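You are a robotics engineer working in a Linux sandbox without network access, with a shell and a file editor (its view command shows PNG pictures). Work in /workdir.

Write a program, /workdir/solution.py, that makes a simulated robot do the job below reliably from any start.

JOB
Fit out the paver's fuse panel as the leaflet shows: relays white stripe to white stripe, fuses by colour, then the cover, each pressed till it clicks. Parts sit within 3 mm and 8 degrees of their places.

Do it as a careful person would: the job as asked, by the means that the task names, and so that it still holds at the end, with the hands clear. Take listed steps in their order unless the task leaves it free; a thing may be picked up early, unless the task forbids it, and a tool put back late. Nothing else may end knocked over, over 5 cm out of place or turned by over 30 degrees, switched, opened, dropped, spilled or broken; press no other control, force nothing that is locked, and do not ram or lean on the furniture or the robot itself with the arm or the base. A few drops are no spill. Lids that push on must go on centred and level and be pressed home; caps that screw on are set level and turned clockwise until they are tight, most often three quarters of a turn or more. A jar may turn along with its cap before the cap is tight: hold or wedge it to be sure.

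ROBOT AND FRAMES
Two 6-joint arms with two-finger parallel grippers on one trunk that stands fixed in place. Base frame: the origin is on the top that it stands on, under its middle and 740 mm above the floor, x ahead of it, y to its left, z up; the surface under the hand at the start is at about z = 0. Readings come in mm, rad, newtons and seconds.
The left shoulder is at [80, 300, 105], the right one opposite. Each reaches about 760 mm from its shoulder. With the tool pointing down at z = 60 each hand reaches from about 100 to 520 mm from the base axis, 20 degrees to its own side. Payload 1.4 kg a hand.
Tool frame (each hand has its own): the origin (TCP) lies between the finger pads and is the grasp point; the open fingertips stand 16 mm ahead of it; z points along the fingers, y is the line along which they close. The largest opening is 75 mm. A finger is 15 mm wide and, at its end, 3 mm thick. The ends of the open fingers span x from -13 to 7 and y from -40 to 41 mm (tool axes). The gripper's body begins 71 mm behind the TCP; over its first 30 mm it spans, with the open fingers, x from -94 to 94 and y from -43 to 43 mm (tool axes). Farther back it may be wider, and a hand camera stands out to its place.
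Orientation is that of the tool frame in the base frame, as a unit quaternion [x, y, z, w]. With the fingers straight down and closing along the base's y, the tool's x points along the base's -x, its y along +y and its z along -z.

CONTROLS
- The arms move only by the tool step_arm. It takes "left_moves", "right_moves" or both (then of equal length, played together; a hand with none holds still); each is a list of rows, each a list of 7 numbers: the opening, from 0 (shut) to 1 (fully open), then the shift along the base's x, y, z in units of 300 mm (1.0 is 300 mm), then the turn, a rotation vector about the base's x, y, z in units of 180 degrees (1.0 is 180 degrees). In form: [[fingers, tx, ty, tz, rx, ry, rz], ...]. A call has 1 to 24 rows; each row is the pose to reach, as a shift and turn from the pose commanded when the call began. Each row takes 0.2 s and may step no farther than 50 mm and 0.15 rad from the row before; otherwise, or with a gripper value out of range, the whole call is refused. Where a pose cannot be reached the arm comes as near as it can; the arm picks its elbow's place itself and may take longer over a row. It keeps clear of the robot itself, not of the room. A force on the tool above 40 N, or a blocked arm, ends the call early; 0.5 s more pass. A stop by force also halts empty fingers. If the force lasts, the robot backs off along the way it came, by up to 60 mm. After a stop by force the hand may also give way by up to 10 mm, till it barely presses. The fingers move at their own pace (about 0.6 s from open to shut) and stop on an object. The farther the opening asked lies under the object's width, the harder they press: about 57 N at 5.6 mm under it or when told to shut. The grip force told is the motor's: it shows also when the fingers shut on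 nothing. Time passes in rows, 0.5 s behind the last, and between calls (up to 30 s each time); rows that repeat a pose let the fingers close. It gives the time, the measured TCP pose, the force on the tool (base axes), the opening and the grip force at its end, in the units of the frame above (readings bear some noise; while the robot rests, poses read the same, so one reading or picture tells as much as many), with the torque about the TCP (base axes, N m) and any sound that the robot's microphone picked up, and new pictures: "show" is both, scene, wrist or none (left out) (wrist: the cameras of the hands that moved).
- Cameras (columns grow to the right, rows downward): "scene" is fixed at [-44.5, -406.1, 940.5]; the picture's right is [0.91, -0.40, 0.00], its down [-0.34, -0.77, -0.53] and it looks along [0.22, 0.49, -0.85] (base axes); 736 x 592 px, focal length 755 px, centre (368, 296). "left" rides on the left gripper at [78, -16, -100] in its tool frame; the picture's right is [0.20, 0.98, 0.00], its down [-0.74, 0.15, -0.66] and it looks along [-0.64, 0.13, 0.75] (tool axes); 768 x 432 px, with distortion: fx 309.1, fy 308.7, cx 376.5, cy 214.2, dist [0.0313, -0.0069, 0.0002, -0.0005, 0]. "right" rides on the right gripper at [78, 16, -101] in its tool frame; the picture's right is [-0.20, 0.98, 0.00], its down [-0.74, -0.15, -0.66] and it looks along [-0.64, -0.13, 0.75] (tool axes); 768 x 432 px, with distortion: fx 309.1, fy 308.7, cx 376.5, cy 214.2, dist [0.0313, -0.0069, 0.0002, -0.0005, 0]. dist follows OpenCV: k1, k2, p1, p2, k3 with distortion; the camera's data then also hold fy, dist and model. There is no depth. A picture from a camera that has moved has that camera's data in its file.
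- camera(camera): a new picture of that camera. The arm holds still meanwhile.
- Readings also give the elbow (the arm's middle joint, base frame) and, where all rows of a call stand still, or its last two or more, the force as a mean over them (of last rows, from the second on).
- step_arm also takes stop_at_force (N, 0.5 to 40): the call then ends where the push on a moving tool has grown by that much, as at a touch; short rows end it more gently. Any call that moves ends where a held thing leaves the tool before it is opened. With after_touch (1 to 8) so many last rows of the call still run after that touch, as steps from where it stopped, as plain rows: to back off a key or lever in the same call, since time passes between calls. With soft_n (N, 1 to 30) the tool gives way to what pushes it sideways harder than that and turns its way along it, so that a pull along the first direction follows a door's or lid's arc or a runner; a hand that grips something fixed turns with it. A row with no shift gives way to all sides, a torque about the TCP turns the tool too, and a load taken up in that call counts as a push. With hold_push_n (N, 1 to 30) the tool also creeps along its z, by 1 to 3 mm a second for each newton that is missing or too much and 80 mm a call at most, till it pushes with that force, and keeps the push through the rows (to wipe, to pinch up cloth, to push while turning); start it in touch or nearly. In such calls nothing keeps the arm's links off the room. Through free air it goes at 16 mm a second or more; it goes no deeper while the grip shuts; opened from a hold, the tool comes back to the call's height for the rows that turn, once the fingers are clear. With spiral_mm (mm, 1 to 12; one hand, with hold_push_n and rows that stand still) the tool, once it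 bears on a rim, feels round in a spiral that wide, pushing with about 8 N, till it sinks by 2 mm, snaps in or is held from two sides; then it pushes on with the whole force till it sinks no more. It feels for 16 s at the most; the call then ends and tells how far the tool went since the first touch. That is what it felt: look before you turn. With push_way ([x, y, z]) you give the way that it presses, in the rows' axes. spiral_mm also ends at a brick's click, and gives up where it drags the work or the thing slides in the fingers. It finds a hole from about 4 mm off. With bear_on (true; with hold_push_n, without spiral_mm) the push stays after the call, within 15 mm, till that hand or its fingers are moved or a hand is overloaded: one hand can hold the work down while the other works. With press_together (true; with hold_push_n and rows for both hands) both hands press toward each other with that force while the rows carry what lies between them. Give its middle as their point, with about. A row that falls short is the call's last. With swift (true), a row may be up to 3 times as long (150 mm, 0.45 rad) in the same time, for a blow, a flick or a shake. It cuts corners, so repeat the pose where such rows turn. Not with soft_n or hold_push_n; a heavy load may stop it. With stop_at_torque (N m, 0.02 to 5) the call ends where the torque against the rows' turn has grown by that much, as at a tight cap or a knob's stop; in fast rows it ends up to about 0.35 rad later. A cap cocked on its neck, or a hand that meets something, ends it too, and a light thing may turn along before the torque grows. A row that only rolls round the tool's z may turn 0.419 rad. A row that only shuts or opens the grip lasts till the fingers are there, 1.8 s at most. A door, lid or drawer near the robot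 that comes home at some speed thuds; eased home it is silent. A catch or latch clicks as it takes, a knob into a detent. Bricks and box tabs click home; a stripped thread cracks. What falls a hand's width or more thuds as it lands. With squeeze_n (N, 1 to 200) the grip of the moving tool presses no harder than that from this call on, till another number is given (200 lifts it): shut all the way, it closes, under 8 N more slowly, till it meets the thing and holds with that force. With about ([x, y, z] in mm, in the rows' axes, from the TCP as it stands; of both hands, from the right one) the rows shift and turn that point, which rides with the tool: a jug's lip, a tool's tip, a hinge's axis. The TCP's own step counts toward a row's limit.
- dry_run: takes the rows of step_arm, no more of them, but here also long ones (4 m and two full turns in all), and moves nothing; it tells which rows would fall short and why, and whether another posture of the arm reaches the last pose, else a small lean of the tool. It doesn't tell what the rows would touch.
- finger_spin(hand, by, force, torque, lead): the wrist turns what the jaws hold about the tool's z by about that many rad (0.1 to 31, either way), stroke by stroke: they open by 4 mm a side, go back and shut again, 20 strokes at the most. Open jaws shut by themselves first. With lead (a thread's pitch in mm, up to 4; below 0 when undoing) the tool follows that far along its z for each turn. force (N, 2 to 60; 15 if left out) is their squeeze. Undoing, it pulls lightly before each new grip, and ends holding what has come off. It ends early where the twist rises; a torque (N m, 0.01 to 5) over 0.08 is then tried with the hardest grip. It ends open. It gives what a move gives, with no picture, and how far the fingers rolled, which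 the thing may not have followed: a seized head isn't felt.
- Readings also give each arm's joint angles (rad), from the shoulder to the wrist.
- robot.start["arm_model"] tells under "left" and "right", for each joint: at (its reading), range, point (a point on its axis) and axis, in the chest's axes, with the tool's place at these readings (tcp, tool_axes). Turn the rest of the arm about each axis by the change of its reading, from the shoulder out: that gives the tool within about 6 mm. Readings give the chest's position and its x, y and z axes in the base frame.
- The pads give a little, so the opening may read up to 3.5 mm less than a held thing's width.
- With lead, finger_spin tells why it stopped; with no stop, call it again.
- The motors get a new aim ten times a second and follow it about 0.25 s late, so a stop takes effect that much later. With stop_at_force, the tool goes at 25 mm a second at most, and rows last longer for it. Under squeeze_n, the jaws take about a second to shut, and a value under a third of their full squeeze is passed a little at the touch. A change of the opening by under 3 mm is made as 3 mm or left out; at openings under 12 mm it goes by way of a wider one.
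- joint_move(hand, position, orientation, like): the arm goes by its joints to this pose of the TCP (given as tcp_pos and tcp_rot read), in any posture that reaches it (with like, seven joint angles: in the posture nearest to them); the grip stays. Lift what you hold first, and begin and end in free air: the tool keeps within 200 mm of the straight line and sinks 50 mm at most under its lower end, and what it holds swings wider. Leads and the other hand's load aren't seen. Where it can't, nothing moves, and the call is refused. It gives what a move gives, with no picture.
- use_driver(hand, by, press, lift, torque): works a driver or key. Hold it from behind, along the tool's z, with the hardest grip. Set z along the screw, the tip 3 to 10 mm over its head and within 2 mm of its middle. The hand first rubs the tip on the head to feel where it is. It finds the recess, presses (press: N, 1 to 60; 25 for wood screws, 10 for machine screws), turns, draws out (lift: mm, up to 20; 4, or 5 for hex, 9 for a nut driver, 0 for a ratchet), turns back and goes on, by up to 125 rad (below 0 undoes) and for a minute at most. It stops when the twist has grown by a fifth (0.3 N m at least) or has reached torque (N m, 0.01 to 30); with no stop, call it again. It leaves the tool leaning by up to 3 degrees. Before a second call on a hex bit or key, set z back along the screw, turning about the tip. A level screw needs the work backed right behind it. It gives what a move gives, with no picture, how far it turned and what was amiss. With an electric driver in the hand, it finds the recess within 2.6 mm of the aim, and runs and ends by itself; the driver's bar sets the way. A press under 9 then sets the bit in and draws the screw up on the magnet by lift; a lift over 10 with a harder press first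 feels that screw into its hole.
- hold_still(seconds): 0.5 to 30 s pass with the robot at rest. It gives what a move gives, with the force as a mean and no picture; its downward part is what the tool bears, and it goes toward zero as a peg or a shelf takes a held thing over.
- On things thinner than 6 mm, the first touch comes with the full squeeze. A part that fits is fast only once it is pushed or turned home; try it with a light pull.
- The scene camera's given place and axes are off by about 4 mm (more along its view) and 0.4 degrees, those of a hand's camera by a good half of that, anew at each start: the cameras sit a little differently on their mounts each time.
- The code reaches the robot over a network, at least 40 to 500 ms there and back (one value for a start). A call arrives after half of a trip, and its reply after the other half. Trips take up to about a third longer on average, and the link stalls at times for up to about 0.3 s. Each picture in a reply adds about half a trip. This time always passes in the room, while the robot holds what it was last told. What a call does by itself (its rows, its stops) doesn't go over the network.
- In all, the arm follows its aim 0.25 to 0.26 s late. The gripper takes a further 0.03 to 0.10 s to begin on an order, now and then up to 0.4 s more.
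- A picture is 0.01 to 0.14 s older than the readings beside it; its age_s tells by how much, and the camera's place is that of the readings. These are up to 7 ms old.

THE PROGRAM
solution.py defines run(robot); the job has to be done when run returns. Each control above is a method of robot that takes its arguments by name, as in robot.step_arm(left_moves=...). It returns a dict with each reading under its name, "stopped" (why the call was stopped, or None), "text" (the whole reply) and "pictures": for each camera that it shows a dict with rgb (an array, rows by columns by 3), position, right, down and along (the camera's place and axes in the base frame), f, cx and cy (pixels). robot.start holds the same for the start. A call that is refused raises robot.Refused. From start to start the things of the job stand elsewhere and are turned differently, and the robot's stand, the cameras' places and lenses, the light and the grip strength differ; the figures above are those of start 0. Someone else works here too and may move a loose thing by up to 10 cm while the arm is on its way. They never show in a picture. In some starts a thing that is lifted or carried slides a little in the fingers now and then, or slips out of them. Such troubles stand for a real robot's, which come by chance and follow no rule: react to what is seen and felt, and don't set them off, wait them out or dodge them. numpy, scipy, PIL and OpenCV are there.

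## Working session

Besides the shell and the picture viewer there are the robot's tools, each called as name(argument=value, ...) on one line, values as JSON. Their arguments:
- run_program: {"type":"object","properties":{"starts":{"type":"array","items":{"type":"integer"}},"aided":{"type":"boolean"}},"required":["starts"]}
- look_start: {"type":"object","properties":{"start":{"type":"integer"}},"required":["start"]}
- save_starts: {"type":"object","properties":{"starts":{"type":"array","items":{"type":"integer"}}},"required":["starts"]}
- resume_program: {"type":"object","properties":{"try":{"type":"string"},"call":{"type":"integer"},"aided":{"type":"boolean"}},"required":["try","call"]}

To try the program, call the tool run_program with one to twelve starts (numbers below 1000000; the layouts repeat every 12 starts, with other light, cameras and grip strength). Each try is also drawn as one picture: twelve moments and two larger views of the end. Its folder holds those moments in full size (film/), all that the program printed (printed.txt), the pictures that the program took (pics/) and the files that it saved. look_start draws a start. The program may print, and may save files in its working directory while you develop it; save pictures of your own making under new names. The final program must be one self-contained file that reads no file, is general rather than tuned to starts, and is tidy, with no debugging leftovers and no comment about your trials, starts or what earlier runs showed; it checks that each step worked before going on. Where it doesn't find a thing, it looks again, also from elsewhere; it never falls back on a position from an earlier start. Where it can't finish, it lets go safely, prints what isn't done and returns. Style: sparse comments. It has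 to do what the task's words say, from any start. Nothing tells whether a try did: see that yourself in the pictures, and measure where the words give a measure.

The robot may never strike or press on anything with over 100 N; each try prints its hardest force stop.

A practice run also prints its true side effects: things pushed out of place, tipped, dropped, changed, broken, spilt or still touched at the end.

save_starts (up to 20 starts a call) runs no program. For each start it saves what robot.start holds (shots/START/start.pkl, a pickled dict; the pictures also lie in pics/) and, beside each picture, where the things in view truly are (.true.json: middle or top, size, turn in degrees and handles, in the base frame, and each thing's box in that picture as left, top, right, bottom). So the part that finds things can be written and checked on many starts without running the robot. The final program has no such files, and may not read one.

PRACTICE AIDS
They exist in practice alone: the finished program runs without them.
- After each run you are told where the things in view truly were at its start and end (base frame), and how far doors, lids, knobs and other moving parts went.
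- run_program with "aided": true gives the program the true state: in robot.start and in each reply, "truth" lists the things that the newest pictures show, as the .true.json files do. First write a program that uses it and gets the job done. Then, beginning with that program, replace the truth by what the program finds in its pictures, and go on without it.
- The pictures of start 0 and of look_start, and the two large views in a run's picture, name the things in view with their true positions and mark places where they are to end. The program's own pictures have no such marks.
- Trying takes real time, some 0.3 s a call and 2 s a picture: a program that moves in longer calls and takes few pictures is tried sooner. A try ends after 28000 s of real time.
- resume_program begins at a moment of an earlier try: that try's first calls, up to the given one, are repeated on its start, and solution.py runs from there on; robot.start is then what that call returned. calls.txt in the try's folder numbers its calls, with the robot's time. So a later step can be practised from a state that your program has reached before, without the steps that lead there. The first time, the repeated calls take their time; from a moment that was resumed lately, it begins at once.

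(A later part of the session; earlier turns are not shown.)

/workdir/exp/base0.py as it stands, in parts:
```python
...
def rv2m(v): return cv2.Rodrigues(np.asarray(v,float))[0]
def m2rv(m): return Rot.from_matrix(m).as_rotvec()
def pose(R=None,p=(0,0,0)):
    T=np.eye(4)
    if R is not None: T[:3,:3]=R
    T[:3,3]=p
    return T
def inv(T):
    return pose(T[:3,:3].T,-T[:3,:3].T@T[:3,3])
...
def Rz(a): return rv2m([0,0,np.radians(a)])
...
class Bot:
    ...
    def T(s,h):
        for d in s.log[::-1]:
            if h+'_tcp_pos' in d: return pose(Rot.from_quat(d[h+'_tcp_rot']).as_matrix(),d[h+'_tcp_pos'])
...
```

```bash
cd /workdir; ls runs/003_start0 runs/003_start0/pics | head -80; head -5 runs/003_start0/printed.txt; cat > exp/util.py <<'EOF'
import pickle,cv2,numpy as np,glob
def loadlog(n):
    f=glob.glob(f'/workdir/runs/{n:03d}_*/log.pkl')[0]
    return pickle.load(open(f,'rb'))
def pics(log,cam=None):
    out=[]
    for i,d in enumerate(log):
        for c,p in d['pics'].items():
            if cam and c!=cam: continue
            q=dict(p); q['bgr']=cv2.imdecode(p['rgb'],1); q['rgb']=q['bgr'][:,:,::-1]; q['i']=i; q['cam']=c; out.append(q)
    return out
def sheet(ims,cols,fn,scale=1,labels=None):
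    ims=[cv2.resize(i,None,fx=scale,fy=scale,interpolation=cv2.INTER_CUBIC if scale>1 else cv2.INTER_AREA) if scale!=1 else i.copy() for i in ims]
    h=max(i.shape[0] for i in ims); w=max(i.shape[1] for i in ims)
    rows=(len(ims)+cols-1)//cols
    S=np.zeros((rows*h,cols*w,3),np.uint8)
    for k,i in enumerate(ims):
        i=np.ascontiguousarray(i)
        if i.ndim==2: i=cv2.cvtColor(i,cv2.COLOR_GRAY2BGR)
        if labels is not None: cv2.putText(i,str(labels[k]),(4,14),0,.5,(0,255,255),1)
        S[k//cols*h:k//cols*h+i.shape[0],k%cols*w:k%cols*w+i.shape[1]]=i
    cv2.imwrite(fn,S)
EOF
python3 - <<'EOF'
import sys; sys.path.insert(0,'exp')
from util import *
log=loadlog(3); P=pics(log)
print([(k,p['i'],p['cam']) for k,p in enumerate(P)])
L=[p for p in P if p['cam']=='left']
sheet([p['bgr'] for p in L[1:9]],2,'v/a.png',labels=range(1,9))
sheet([p['bgr'] for p in L[9:17]],2,'v/b.png',labels=range(9,17))
EOF
```

```text
runs/003_start0:
calls.txt
film
film.png
log.pkl
pics
printed.txt
solution.py

runs/003_start0/pics:
000_left.json
000_left.png
000_right.json
000_right.png
000_scene.json
000_scene.png
001_left.json
001_left.png
002_left.json
002_left.png
003_left.json
003_left.png
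004_left.json
004_left.png
006_left.json
006_left.png
007_left.json
007_left.png
008_left.json
008_left.png
009_left.json
009_left.png
011_left.json
011_left.png
012_left.json
012_left.png
013_left.json
013_left.png
015_left.json
015_left.png
016_left.json
016_left.png
017_left.json
017_left.png
019_left.json
019_left.png
020_left.json
020_left.png
022_left.json
022_left.png
025_right.json
025_right.png
025_scene.json
025_scene.png
026_left.json
026_left.png
026_scene.json
026_scene.png
027_right.json
027_right.png
028_left.json
028_left.png
028_scene.json
028_scene.png
029_left.json
029_left.png
029_scene.json
029_scene.png
030_right.json
030_right.png
(300, 260, 160) 0 0 err [ 7.5 -1.2 -2.1] [-0.9 -0.7 -0.5] [6.1, 1.4, 2.6] 1.8
(290, 250, 130) 0 -15 err [ 4.1  5.  11.7] [ 0.2 -6.7 -0.4] [-0.2, 0.9, 2.8] 3.0
(310, 230, 90) 0 0 err [-8.1 -0.3 -1.1] [0.1 4.4 0. ] [4.7, 0.0, 3.4] 4.4
(310, 170, 90) 0 0 err [-9.8  1.6 -1.6] [0.1 0.3 0.2] [-6.4, 4.1, -1.8] 6.0
(310, 110, 90) 0 0 err [ 7.6 -2.9 -0.2] [-1.1 -1.7 -0.2] [-7.4, 6.2, -2.0] 7.6
[(0, 0, 'scene'), (1, 0, 'right'), (2, 0, 'left'), (3, 1, 'left'), (4, 2, 'left'), (5, 3, 'left'), (6, 4, 'left'), (7, 5, 'left'), (8, 6, 'left'), (9, 7, 'left'), (10, 8, 'left'), (11, 9, 'left'), (12, 10, 'left'), (13, 11, 'left'), (14, 12, 'left'), (15, 13, 'left'), (16, 14, 'left'), (17, 15, 'left'), (18, 16, 'left'), (19, 17, 'left'), (20, 19, 'scene'), (21, 19, 'right'), (22, 20, 'scene'), (23, 20, 'left'), (24, 21, 'right'), (25, 22, 'scene'), (26, 22, 'left'), (27, 23, 'scene'), (28, 23, 'left'), (29, 24, 'right')]
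```

View /workdir/v/a.png

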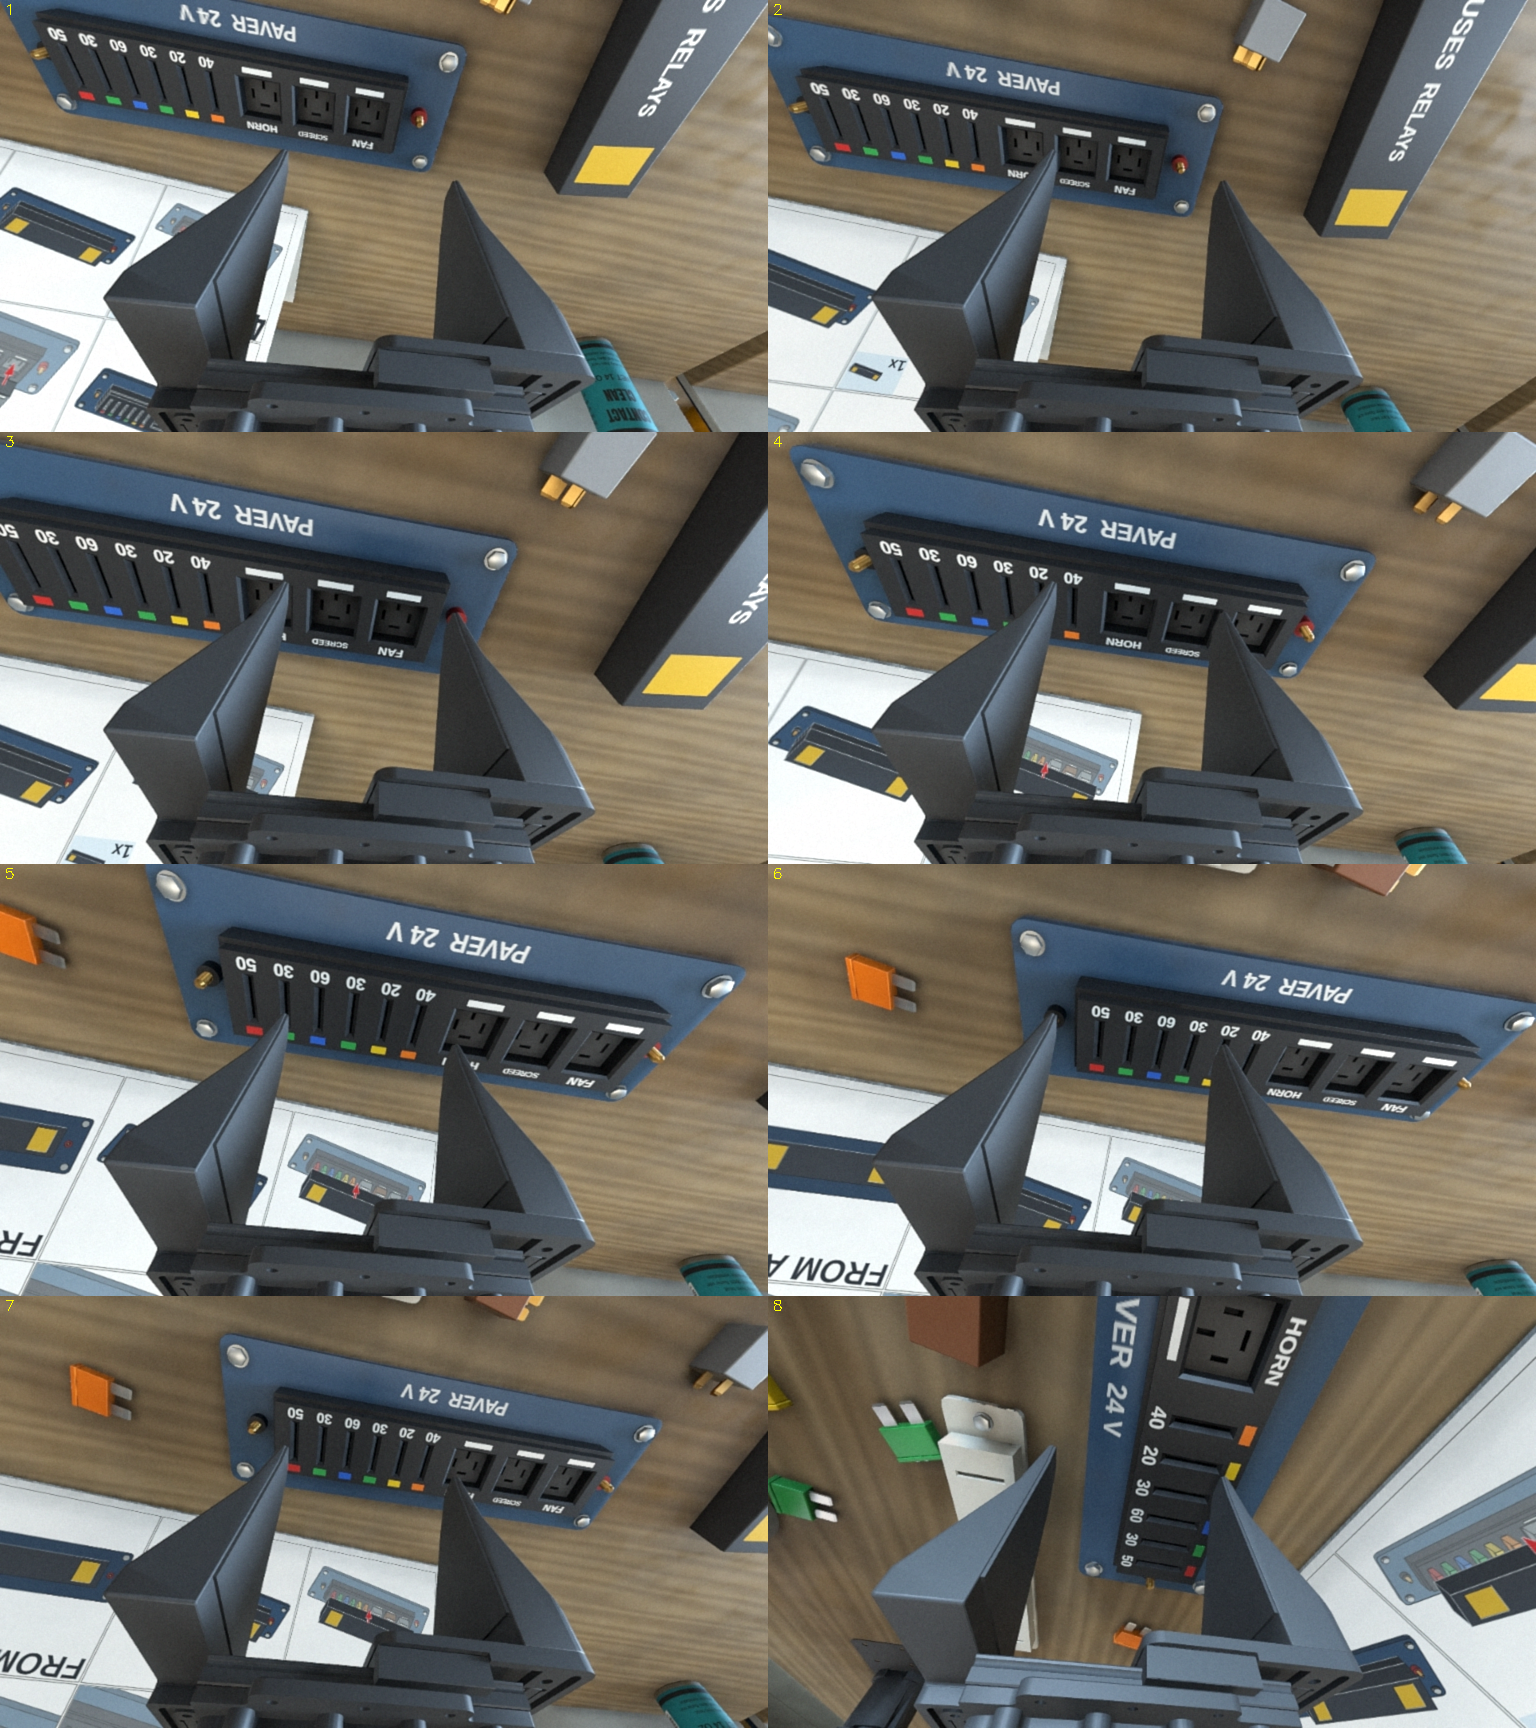

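View /workdir/v/b.png

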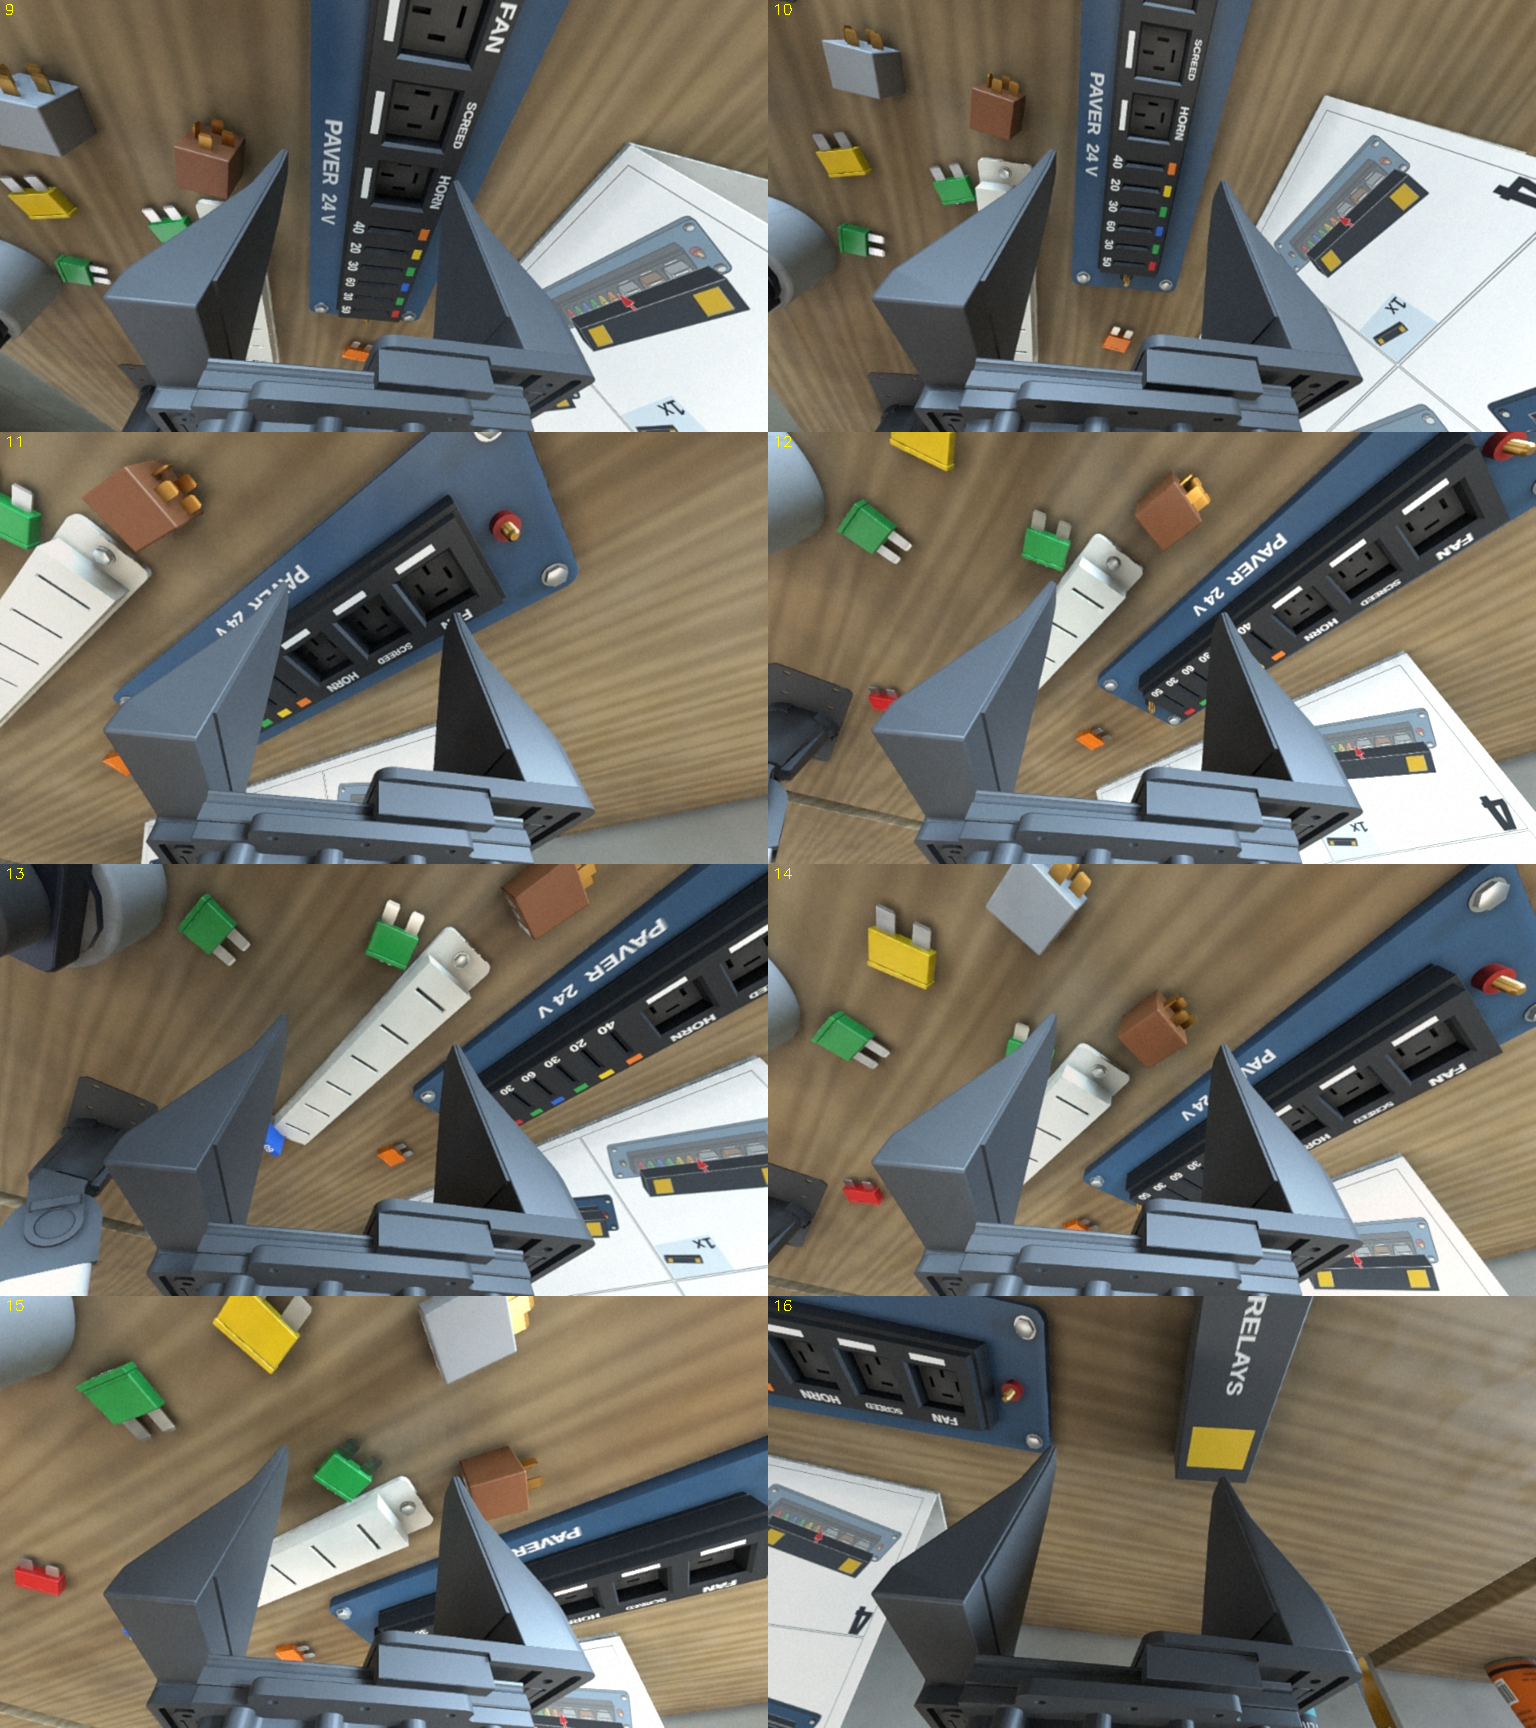

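```bash
cd /workdir; python3 - <<'EOF'
import sys; sys.path.insert(0,'exp')
from util import *
log=loadlog(3); P=pics(log)
sheet([P[k]['bgr'] for k in (21,24,26,28,20,22)],2,'v/a.png')
sheet([P[10]['bgr'][0:300,330:630],P[11]['bgr'][0:300,300:600]],2,'v/b.png',scale=2.6)
EOF
```

```text
(no output)
```

View /workdir/v/a.png

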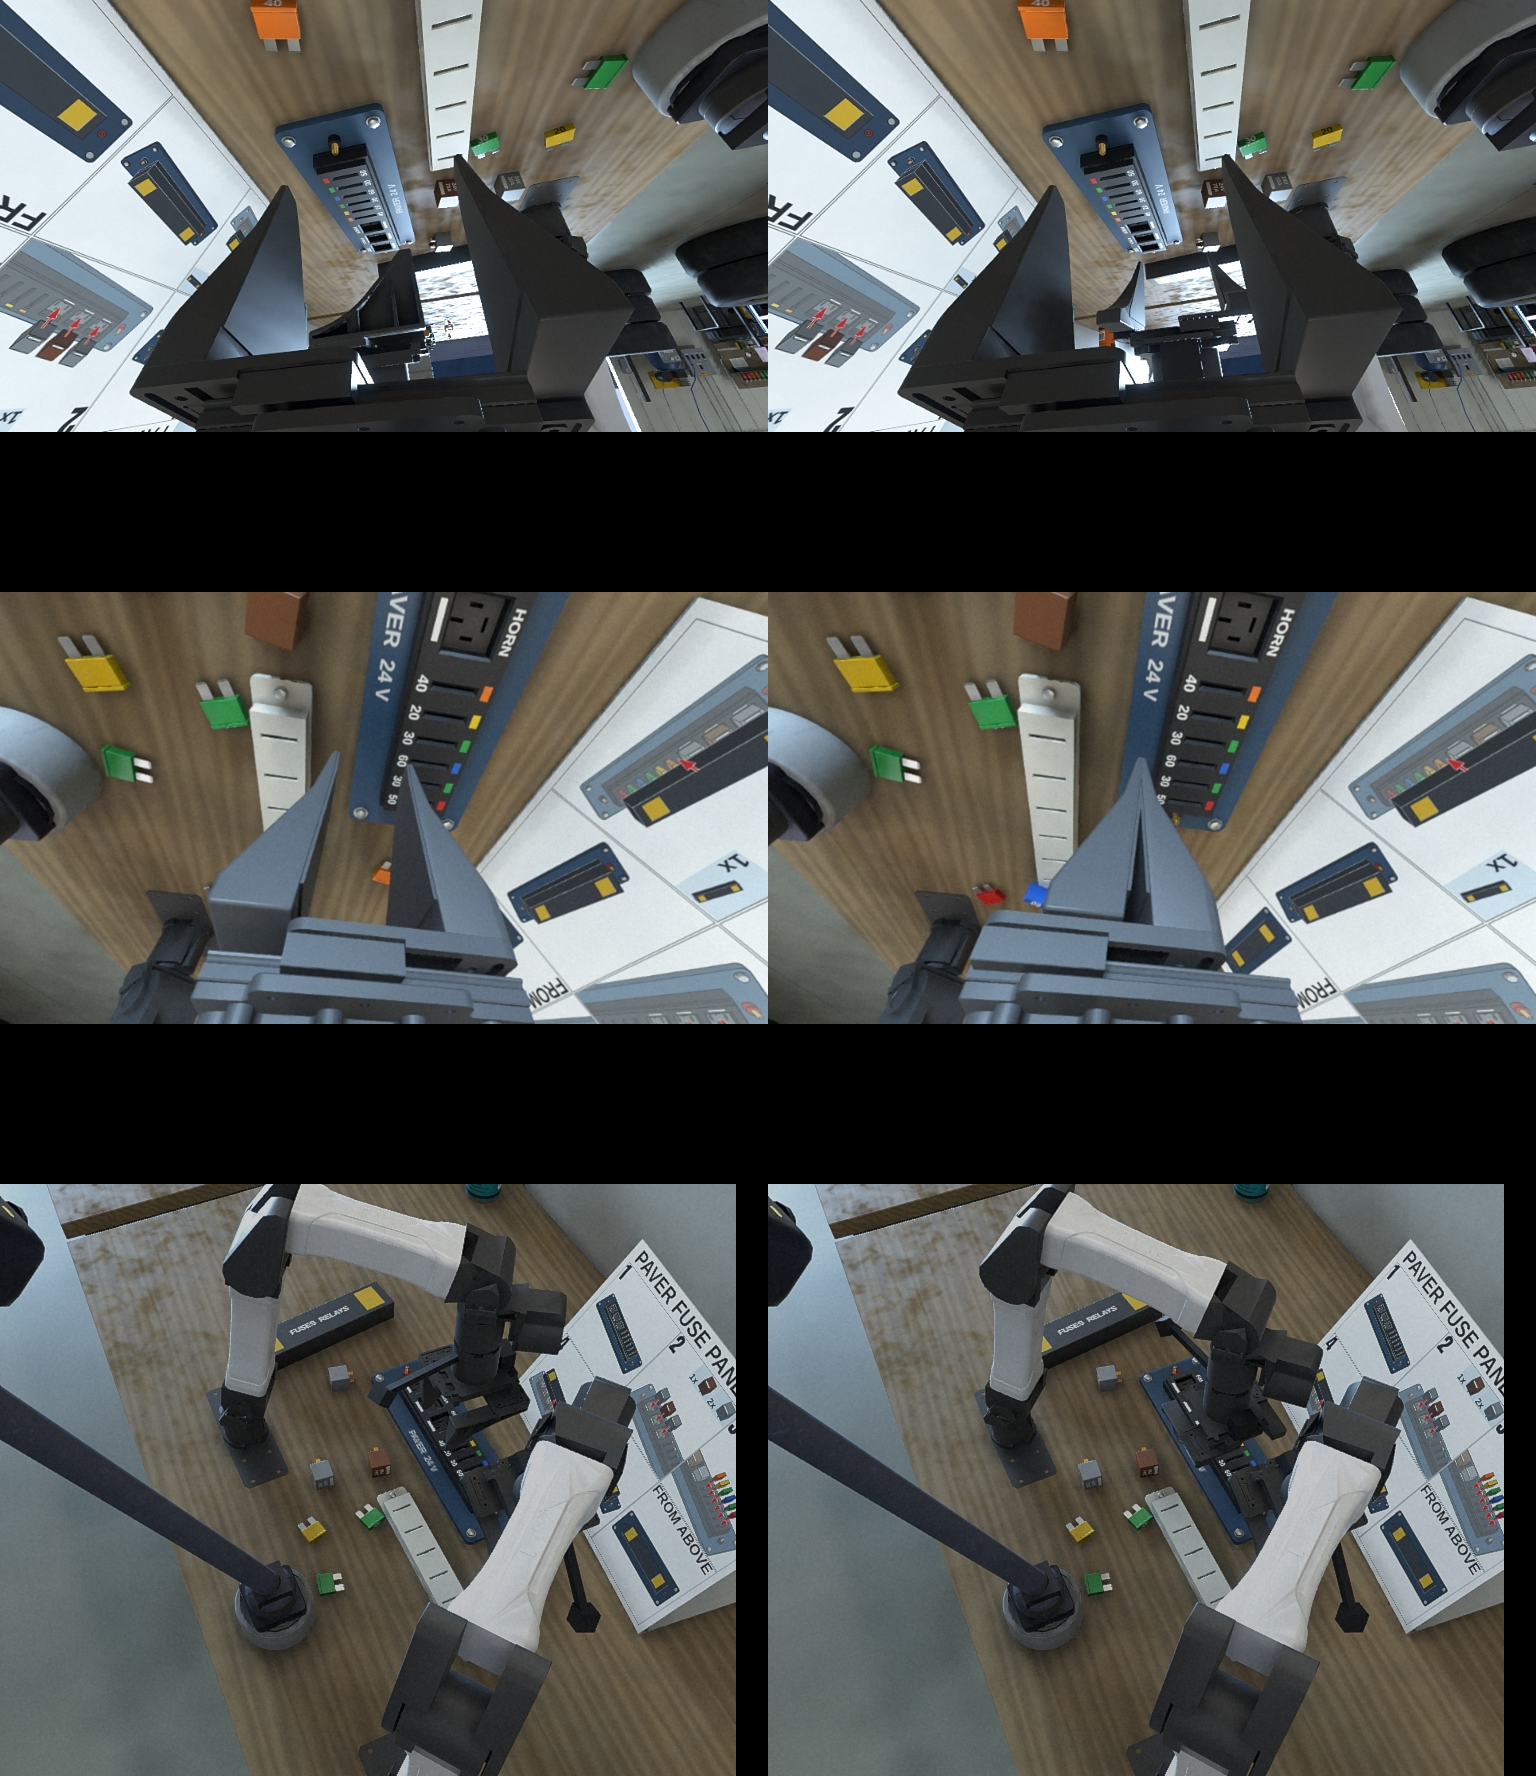

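View /workdir/v/b.png

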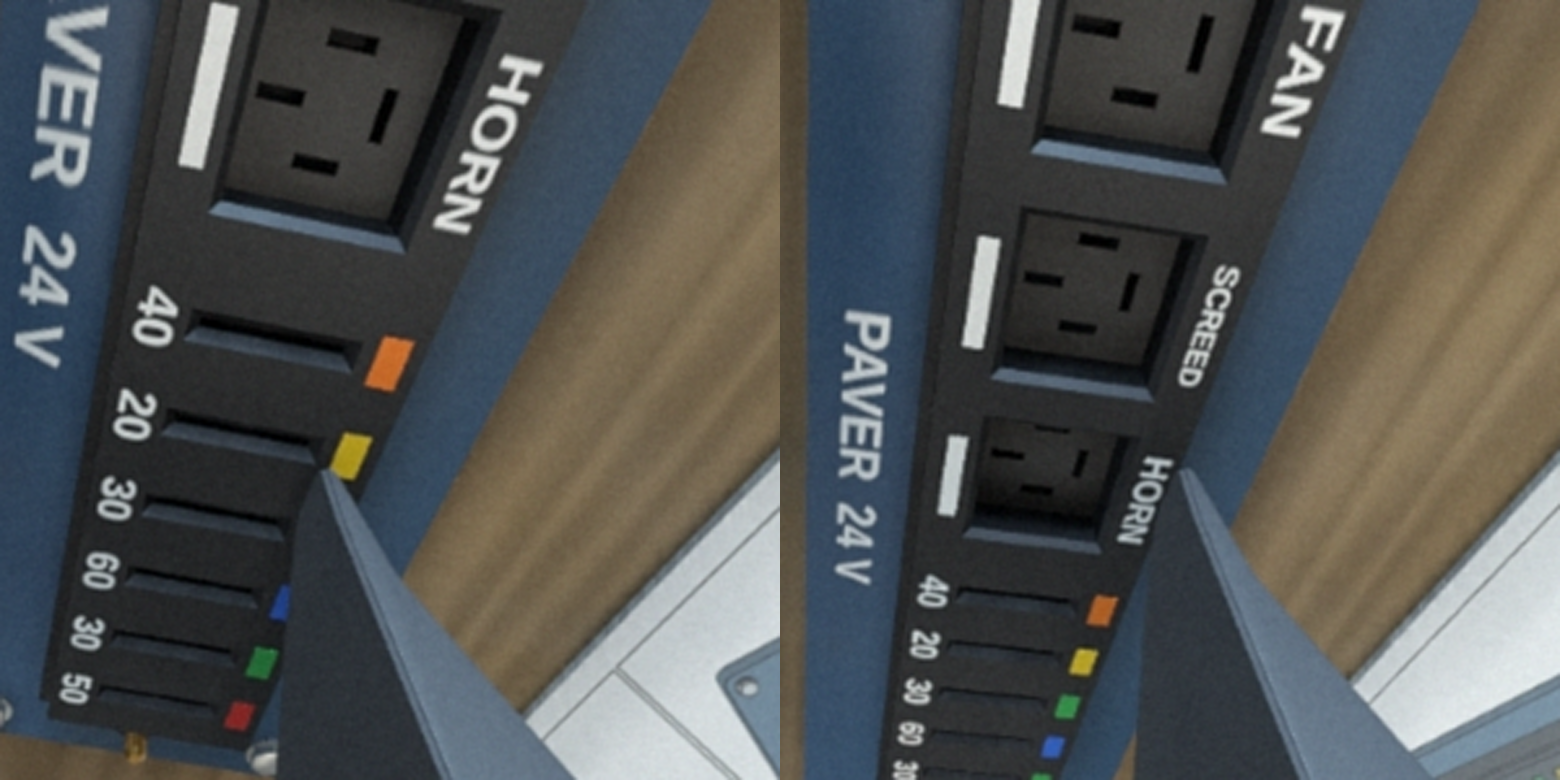

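```bash
cd /workdir; cat > exp/geo.py <<'EOF'
from base0 import *
from util import *
from scipy.optimize import least_squares
def K(p): return np.array([[p['f'],0,p['cx']],[0,p.get('fy',p['f']),p['cy']],[0,0,1.]])
def D(p): return np.array(p.get('dist',np.zeros(5)),float)
def camT(p): return pose(Rot.from_matrix(np.array([p['right'],p['down'],p['along']]).T).as_matrix(),p['position'])
def proj(p,Tco,X):
    X=np.asarray(X,float).reshape(-1,3)@Tco[:3,:3].T+Tco[:3,3]
    x=X[:,0]/X[:,2]; y=X[:,1]/X[:,2]; k1,k2,p1,p2,k3=D(p); r=np.minimum(x*x+y*y,3.5); g=1+r*(k1+r*(k2+r*k3))
    k=K(p)
    return np.c_[k[0,0]*(x*g+2*p1*x*y+p2*(r+2*x*x))+k[0,2],k[1,1]*(y*g+p1*(r+2*y*y)+2*p2*x*y)+k[1,2]]
def ortho(p,Tco,xr,yr,z,res):
    xs=np.arange(xr[0],xr[1],res)+res/2; ys=np.arange(yr[0],yr[1],res)+res/2
    X,Y=np.meshgrid(xs[::-1],ys[::-1],indexing='ij')
    uv=proj(p,Tco,np.c_[X.ravel(),Y.ravel(),np.full(X.size,z)]).reshape(X.shape+(2,)).astype(np.float32)
    return cv2.remap(p['bgr'],uv[...,0],uv[...,1],cv2.INTER_CUBIC)
def v2T(v): return pose(rv2m(v[:3]),v[3:6])
def T2v(T): return np.r_[m2rv(T[:3,:3]),T[:3,3]]
EOF
python3 - <<'EOF'
import sys; sys.path.insert(0,'exp')
from geo import *
log=loadlog(3); P=pics(log,'left')
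ims=[ortho(p,inv(camT(p)),(260,410),(-20,330),24,.7) for p in P[1:19]]
sheet(ims,3,'v/a.png',labels=range(1,19))
EOF
```

```text
(no output)
```

View /workdir/v/a.png

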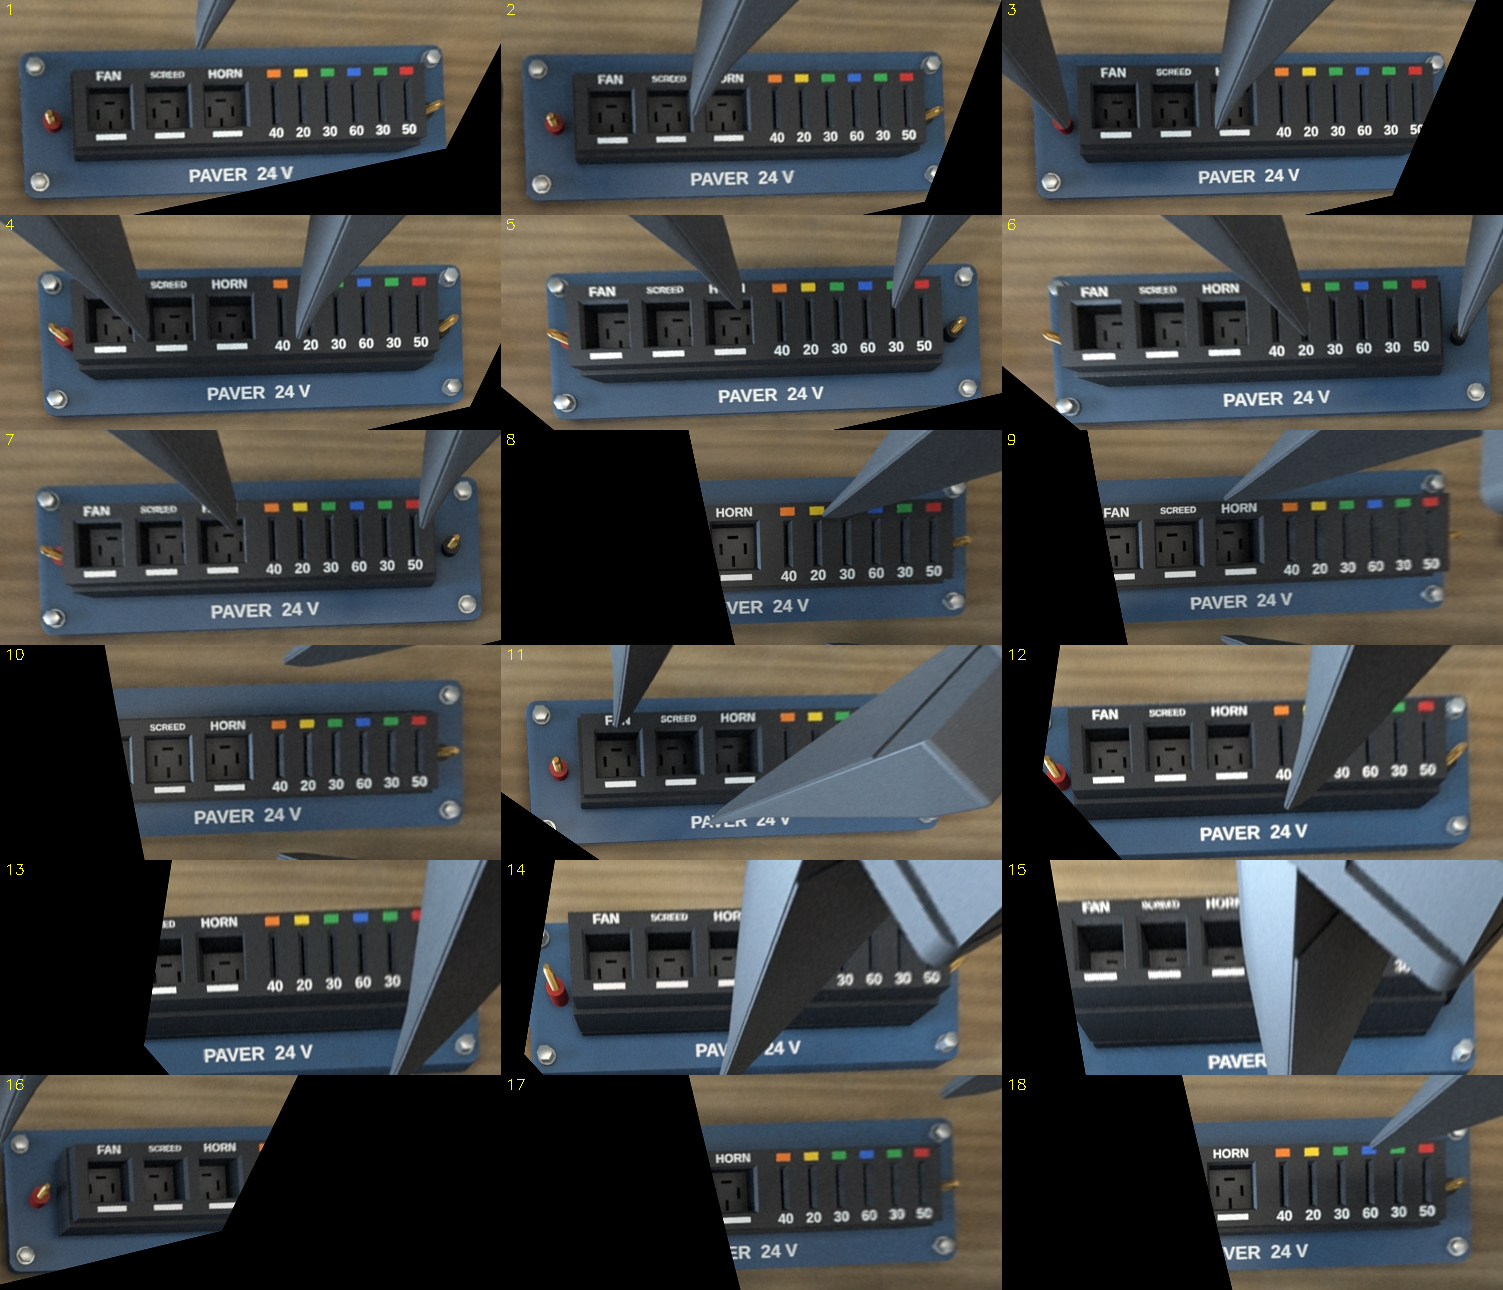

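```bash
cd /workdir; cat > exp/ba1.py <<'EOF'
import sys; sys.path.insert(0,'exp')
from geo import *
np.set_printoptions(precision=2,suppress=True,linewidth=150)
log=loadlog(3); P=pics(log,'left')[1:19]
# x,y,z,hx,hy
M=[]
for i in range(6): M.append([23,-12-18*i,28,3,5])
for i in range(6): M.append([-20,-12-18*i,28,3.5,5.5])
for i in range(3): M.append([-20.5,102-40*i,28,2,10.5])
for i,w in enumerate((9,12,12)): M.append([22.5,102-40*i,28,3,w])
M.append([-42,17,4,4.5,21]); M.append([-42,-22,4,4.5,13])
M=np.array(M,float)
def patch(p,T,m,mar,res=.3):
    xs=np.arange(-m[3]-mar,m[3]+mar+1e-6,res); ys=np.arange(-m[4]-mar,m[4]+mar+1e-6,res)
    X,Y=np.meshgrid(xs+m[0],ys+m[1],indexing='ij')
    uv=proj(p,T,np.c_[X.ravel(),Y.ravel(),np.full(X.size,m[2])]).reshape(X.shape+(2,)).astype(np.float32)
    if uv.min()<0 or uv[...,0].max()>767 or uv[...,1].max()>431: return None
    return X,Y,cv2.remap(p['bgr'].astype(np.float32),uv[...,0],uv[...,1],cv2.INTER_LINEAR)
def meas(p,T,k,mar):
    m=M[k].copy()
    for it in range(4):
        o=patch(p,T,m,mar)
        if o is None: return None
        X,Y,I=o
        v=I.mean(2) if k<18 else I[...,2]
        if k<6: v=I@np.array([.2,.5,.3]) + .5*(I.max(2)-I.min(2))
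        b=np.r_[v[0],v[-1],v[:,0],v[:,-1]]
        bg=np.median(b); top=np.percentile(v,92)
        if top-bg<25: return None
        w=np.clip((v-bg)/(top-bg)-.3,0,.5)
        m[0]=(w*X).sum()/w.sum(); m[1]=(w*Y).sum()/w.sum()
    if np.percentile(b,97)-bg>.4*(top-bg): return None
    return proj(p,T,m[:3])[0], (w>.2).sum()*.09
def render(res=1.):
    xs=np.arange(-35,35,res)[::-1]; ys=np.arange(-115,120,res)[::-1]
    X,Y=np.meshgrid(xs,ys,indexing='ij'); t=np.zeros(X.shape,np.float32)
    for k,m in enumerate(M[:18]): t[(abs(X-m[0])<m[3])&(abs(Y-m[1])<m[4])]=1
    return t
Tp=pose(Rz(1.2),(334,151,0))
Ts=[]
for p in P:
    T=inv(camT(p))@Tp
    o=ortho(p,T,(-55,55),(-135,140),28,1.).max(2).astype(np.float32)
    o=np.clip(cv2.morphologyEx(o,cv2.MORPH_TOPHAT,np.ones((13,13)))-20,0,60)
    t=render(); t=t-cv2.blur(t,(11,11))
    c=cv2.matchTemplate(o,t,cv2.TM_CCORR); r,cc=np.unravel_index(c.argmax(),c.shape)
    Ts.append(T@pose(None,(20-r,20-cc,0)))
T0=[inv(camT(p))@Tp for p in P]
for rnd in range(5):
    obs=[]
    for i,p in enumerate(P):
        for k in range(len(M)):
            o=meas(p,Ts[i],k,2.5 if rnd<2 else 1.8)
            if o is not None: obs.append((i,k,*o[0],o[1]))
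    obs=np.array(obs)
    med=np.array([np.median(obs[obs[:,1]==k,4]) for k in range(len(M))])
    obs=obs[np.abs(np.log(obs[:,4]/med[obs[:,1].astype(int)]))<.25]
    n=len(P)
    def unpack(x):
        X=np.c_[x[6*n:6*n+40].reshape(20,2),np.r_[np.full(18,x[-2]),np.full(2,x[-1])]]
        return [v2T(x[6*i:6*i+6])@T0[i] for i in range(n)],X
    def f(x):
        T,X=unpack(x); r=[]
        for i in range(n):
            o=obs[obs[:,0]==i]
            r.append(((proj(P[i],T[i],X[o[:,1].astype(int)])-o[:,2:4])/.2).ravel())
            r.append(x[6*i:6*i+6]/np.array([.03]*3+[8]*3))
        return np.concatenate(r)
    x0=np.r_[np.concatenate([T2v(Ts[i]@inv(T0[i])) for i in range(n)]),M[:,:2].ravel(),M[0,2],M[-1,2]]
    s=least_squares(f,x0,loss='soft_l1',x_scale='jac',max_nfev=30)
    Ts,X=unpack(s.x); M[:,:3]=X
    print(len(obs),np.median(np.abs(s.fun))*.2)
print(np.c_[M,med])
for i in range(n): print(i,(obs[:,0]==i).sum(),np.degrees(s.x[6*i:6*i+3]),s.x[6*i+3:6*i+6])
pickle.dump((M,Ts,obs),open('exp/ba1.pkl','wb'))
EOF
python3 exp/ba1.py
```

```text
241 0.1391955240501943
241 0.06570766347472556
247 0.04841180447890281
248 0.04903727030183802
251 0.04897646828621305
[[  16.37  -19.13   32.89    3.      5.     50.98]
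 [  16.68  -38.21   32.89    3.      5.     51.88]
 [  17.    -57.22   32.89    3.      5.     50.22]
 [  17.28  -76.31   32.89    3.      5.     50.4 ]
 [  17.58  -95.4    32.89    3.      5.     50.94]
 [  17.88 -114.46   32.89    3.      5.     51.48]
 [ -24.77  -20.     32.89    3.5     5.5    49.14]
 [ -24.47  -38.94   32.89    3.5     5.5    50.4 ]
 [ -24.13  -58.09   32.89    3.5     5.5    53.01]
 [ -23.85  -76.85   32.89    3.5     5.5    55.26]
 [ -23.52  -96.22   32.89    3.5     5.5    58.14]
 [ -23.2  -115.1    32.89    3.5     5.5    59.4 ]
 [ -26.33   94.53   32.89    2.     10.5    80.73]
 [ -25.7    54.42   32.89    2.     10.5    80.1 ]
 [ -25.07   14.31   32.89    2.     10.5    80.46]
 [  15.27   95.06   32.89    3.      9.     79.51]
 [  15.82   55.05   32.89    3.     12.     94.28]
 [  16.46   14.64   32.89    3.     12.    108.54]
 [ -46.57   12.93    6.84    4.5    21.    254.7 ]
 [ -46.09  -30.44    6.84    4.5    13.    130.68]]
0 19 [-0.11  1.92  1.27] [-3.11  4.36  5.83]
1 19 [0.2  2.11 1.47] [-3.63  4.34  4.97]
2 18 [-0.52  1.88  1.21] [-3.79  3.17  5.14]
3 17 [-0.91  1.47  0.79] [-3.42  0.92  4.5 ]
4 18 [-0.84  1.2   0.55] [-3.27 -1.37  1.64]
5 18 [-0.96  1.07  0.37] [-1.67 -2.55  0.39]
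6 18 [-0.62  1.4   0.69] [-0.88 -1.76  1.62]
7 10 [0.58 1.34 1.1 ] [-5.99  0.18 -2.96]
8 18 [0.94 1.34 0.61] [-1.54 -0.5  -3.14]
9 18 [0.99 1.63 1.15] [-4.55 -1.32 -3.44]
10 7 [0.17 2.13 1.05] [-1.6   1.47  0.98]
11 14 [-0.19  1.32  0.63] [-1.09 -2.87 -4.14]
12 14 [-0.54  1.03  0.31] [-1.85 -4.15 -5.95]
13 8 [-0.1   1.45  0.53] [ 0.93 -1.57 -2.84]
14 4 [-1.16  1.21  0.39] [ 0.11 -4.35 -1.03]
15 5 [0.12 2.02 1.16] [-3.63  6.62  9.35]
16 14 [ 1.27  0.37 -0.1 ] [-0.81  1.53 -2.66]
17 12 [0.6  1.19 1.04] [-4.4  -0.86 -4.62]
```

```bash
cd /workdir; cat > exp/ba2.py <<'EOF'
import sys; sys.path.insert(0,'exp')
from geo import *
np.set_printoptions(precision=2,suppress=True,linewidth=150)
log=loadlog(3); P=pics(log,'left')[1:19]
M,Ts,obs=pickle.load(open('exp/ba1.pkl','rb'))
d=M[0,:2]-M[5,:2]; s=(95+80)/(np.linalg.norm(d)+np.linalg.norm(M[12,:2]-M[14,:2]))
d=d+M[12,:2]-M[14,:2]; a=np.degrees(np.arctan2(d[1],d[0]))-90
R=Rz(-a); X=(M[:,:3]@R.T)*s
off=np.array([23,-12,32])-np.array([X[:6,0].mean(),X[:6,1].mean()+47.5,X[0,2]])
X+=off; print(s,a); print(X)
# new = s R old + off
T2=[]
for T in Ts:
    Rn=T[:3,:3]@R.T; T2.append(pose(Rn,s*T[:3,3]-Rn@off))
pickle.dump((X,M,T2),open('exp/ba2.pkl','wb'))
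res=.2
def grid(im,xr,yr):
    im=im.copy()
    for y in range(-200,200,10):
        c=int(round((yr[1]-y)/res)); 
        if 0<=c<im.shape[1]: cv2.line(im,(c,0),(c,8),(0,255,255)); cv2.putText(im,str(y),(c-10,20),0,.35,(0,255,255))
    for x in range(-100,100,10):
        r=int(round((xr[1]-x)/res))
        if 0<=r<im.shape[0]: cv2.line(im,(0,r),(8,r),(0,255,255)); cv2.putText(im,str(x),(10,r+4),0,.35,(0,255,255))
    return im
xr=(-35,40); yr=(-135,140)
o=np.median([ortho(P[i],T2[i],xr,yr,32,res) for i in (0,1,2,3,4,5,6,8,9)],0)
o=(255*(o/255)**.6).astype(np.uint8)
o2=(255*(ortho(P[8],T2[8],xr,yr,32,res)/255)**.6).astype(np.uint8)
o3=(255*(ortho(P[7],T2[7],xr,yr,32,res)/255)**.6).astype(np.uint8)
o4=(255*(ortho(P[4],T2[4],xr,yr,32,res)/255)**.6).astype(np.uint8)
cv2.imwrite('v/a.png',np.vstack([grid(x,xr,yr) for x in (o,o2,o3,o4)]))
EOF
python3 exp/ba2.py
```

```text
0.9967991199655075 0.9045173205336567
[[  22.99  -11.99   32.  ]
 [  23.    -31.01   32.  ]
 [  23.02  -49.96   32.  ]
 [  23.    -68.99   32.  ]
 [  23.    -88.02   32.  ]
 [  23.   -107.02   32.  ]
 [ -18.03  -12.2    32.  ]
 [ -18.02  -31.09   32.  ]
 [ -17.98  -50.18   32.  ]
 [ -18.    -68.88   32.  ]
 [ -17.98  -88.19   32.  ]
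 [ -17.96 -107.01   32.  ]
 [ -17.78  101.96   32.  ]
 [ -17.79   61.98   32.  ]
 [ -17.78   22.     32.  ]
 [  23.69  101.84   32.  ]
 [  23.61   61.95   32.  ]
 [  23.61   21.67   32.  ]
 [ -39.23   20.96    6.04]
 [ -39.44  -22.28    6.04]]
```

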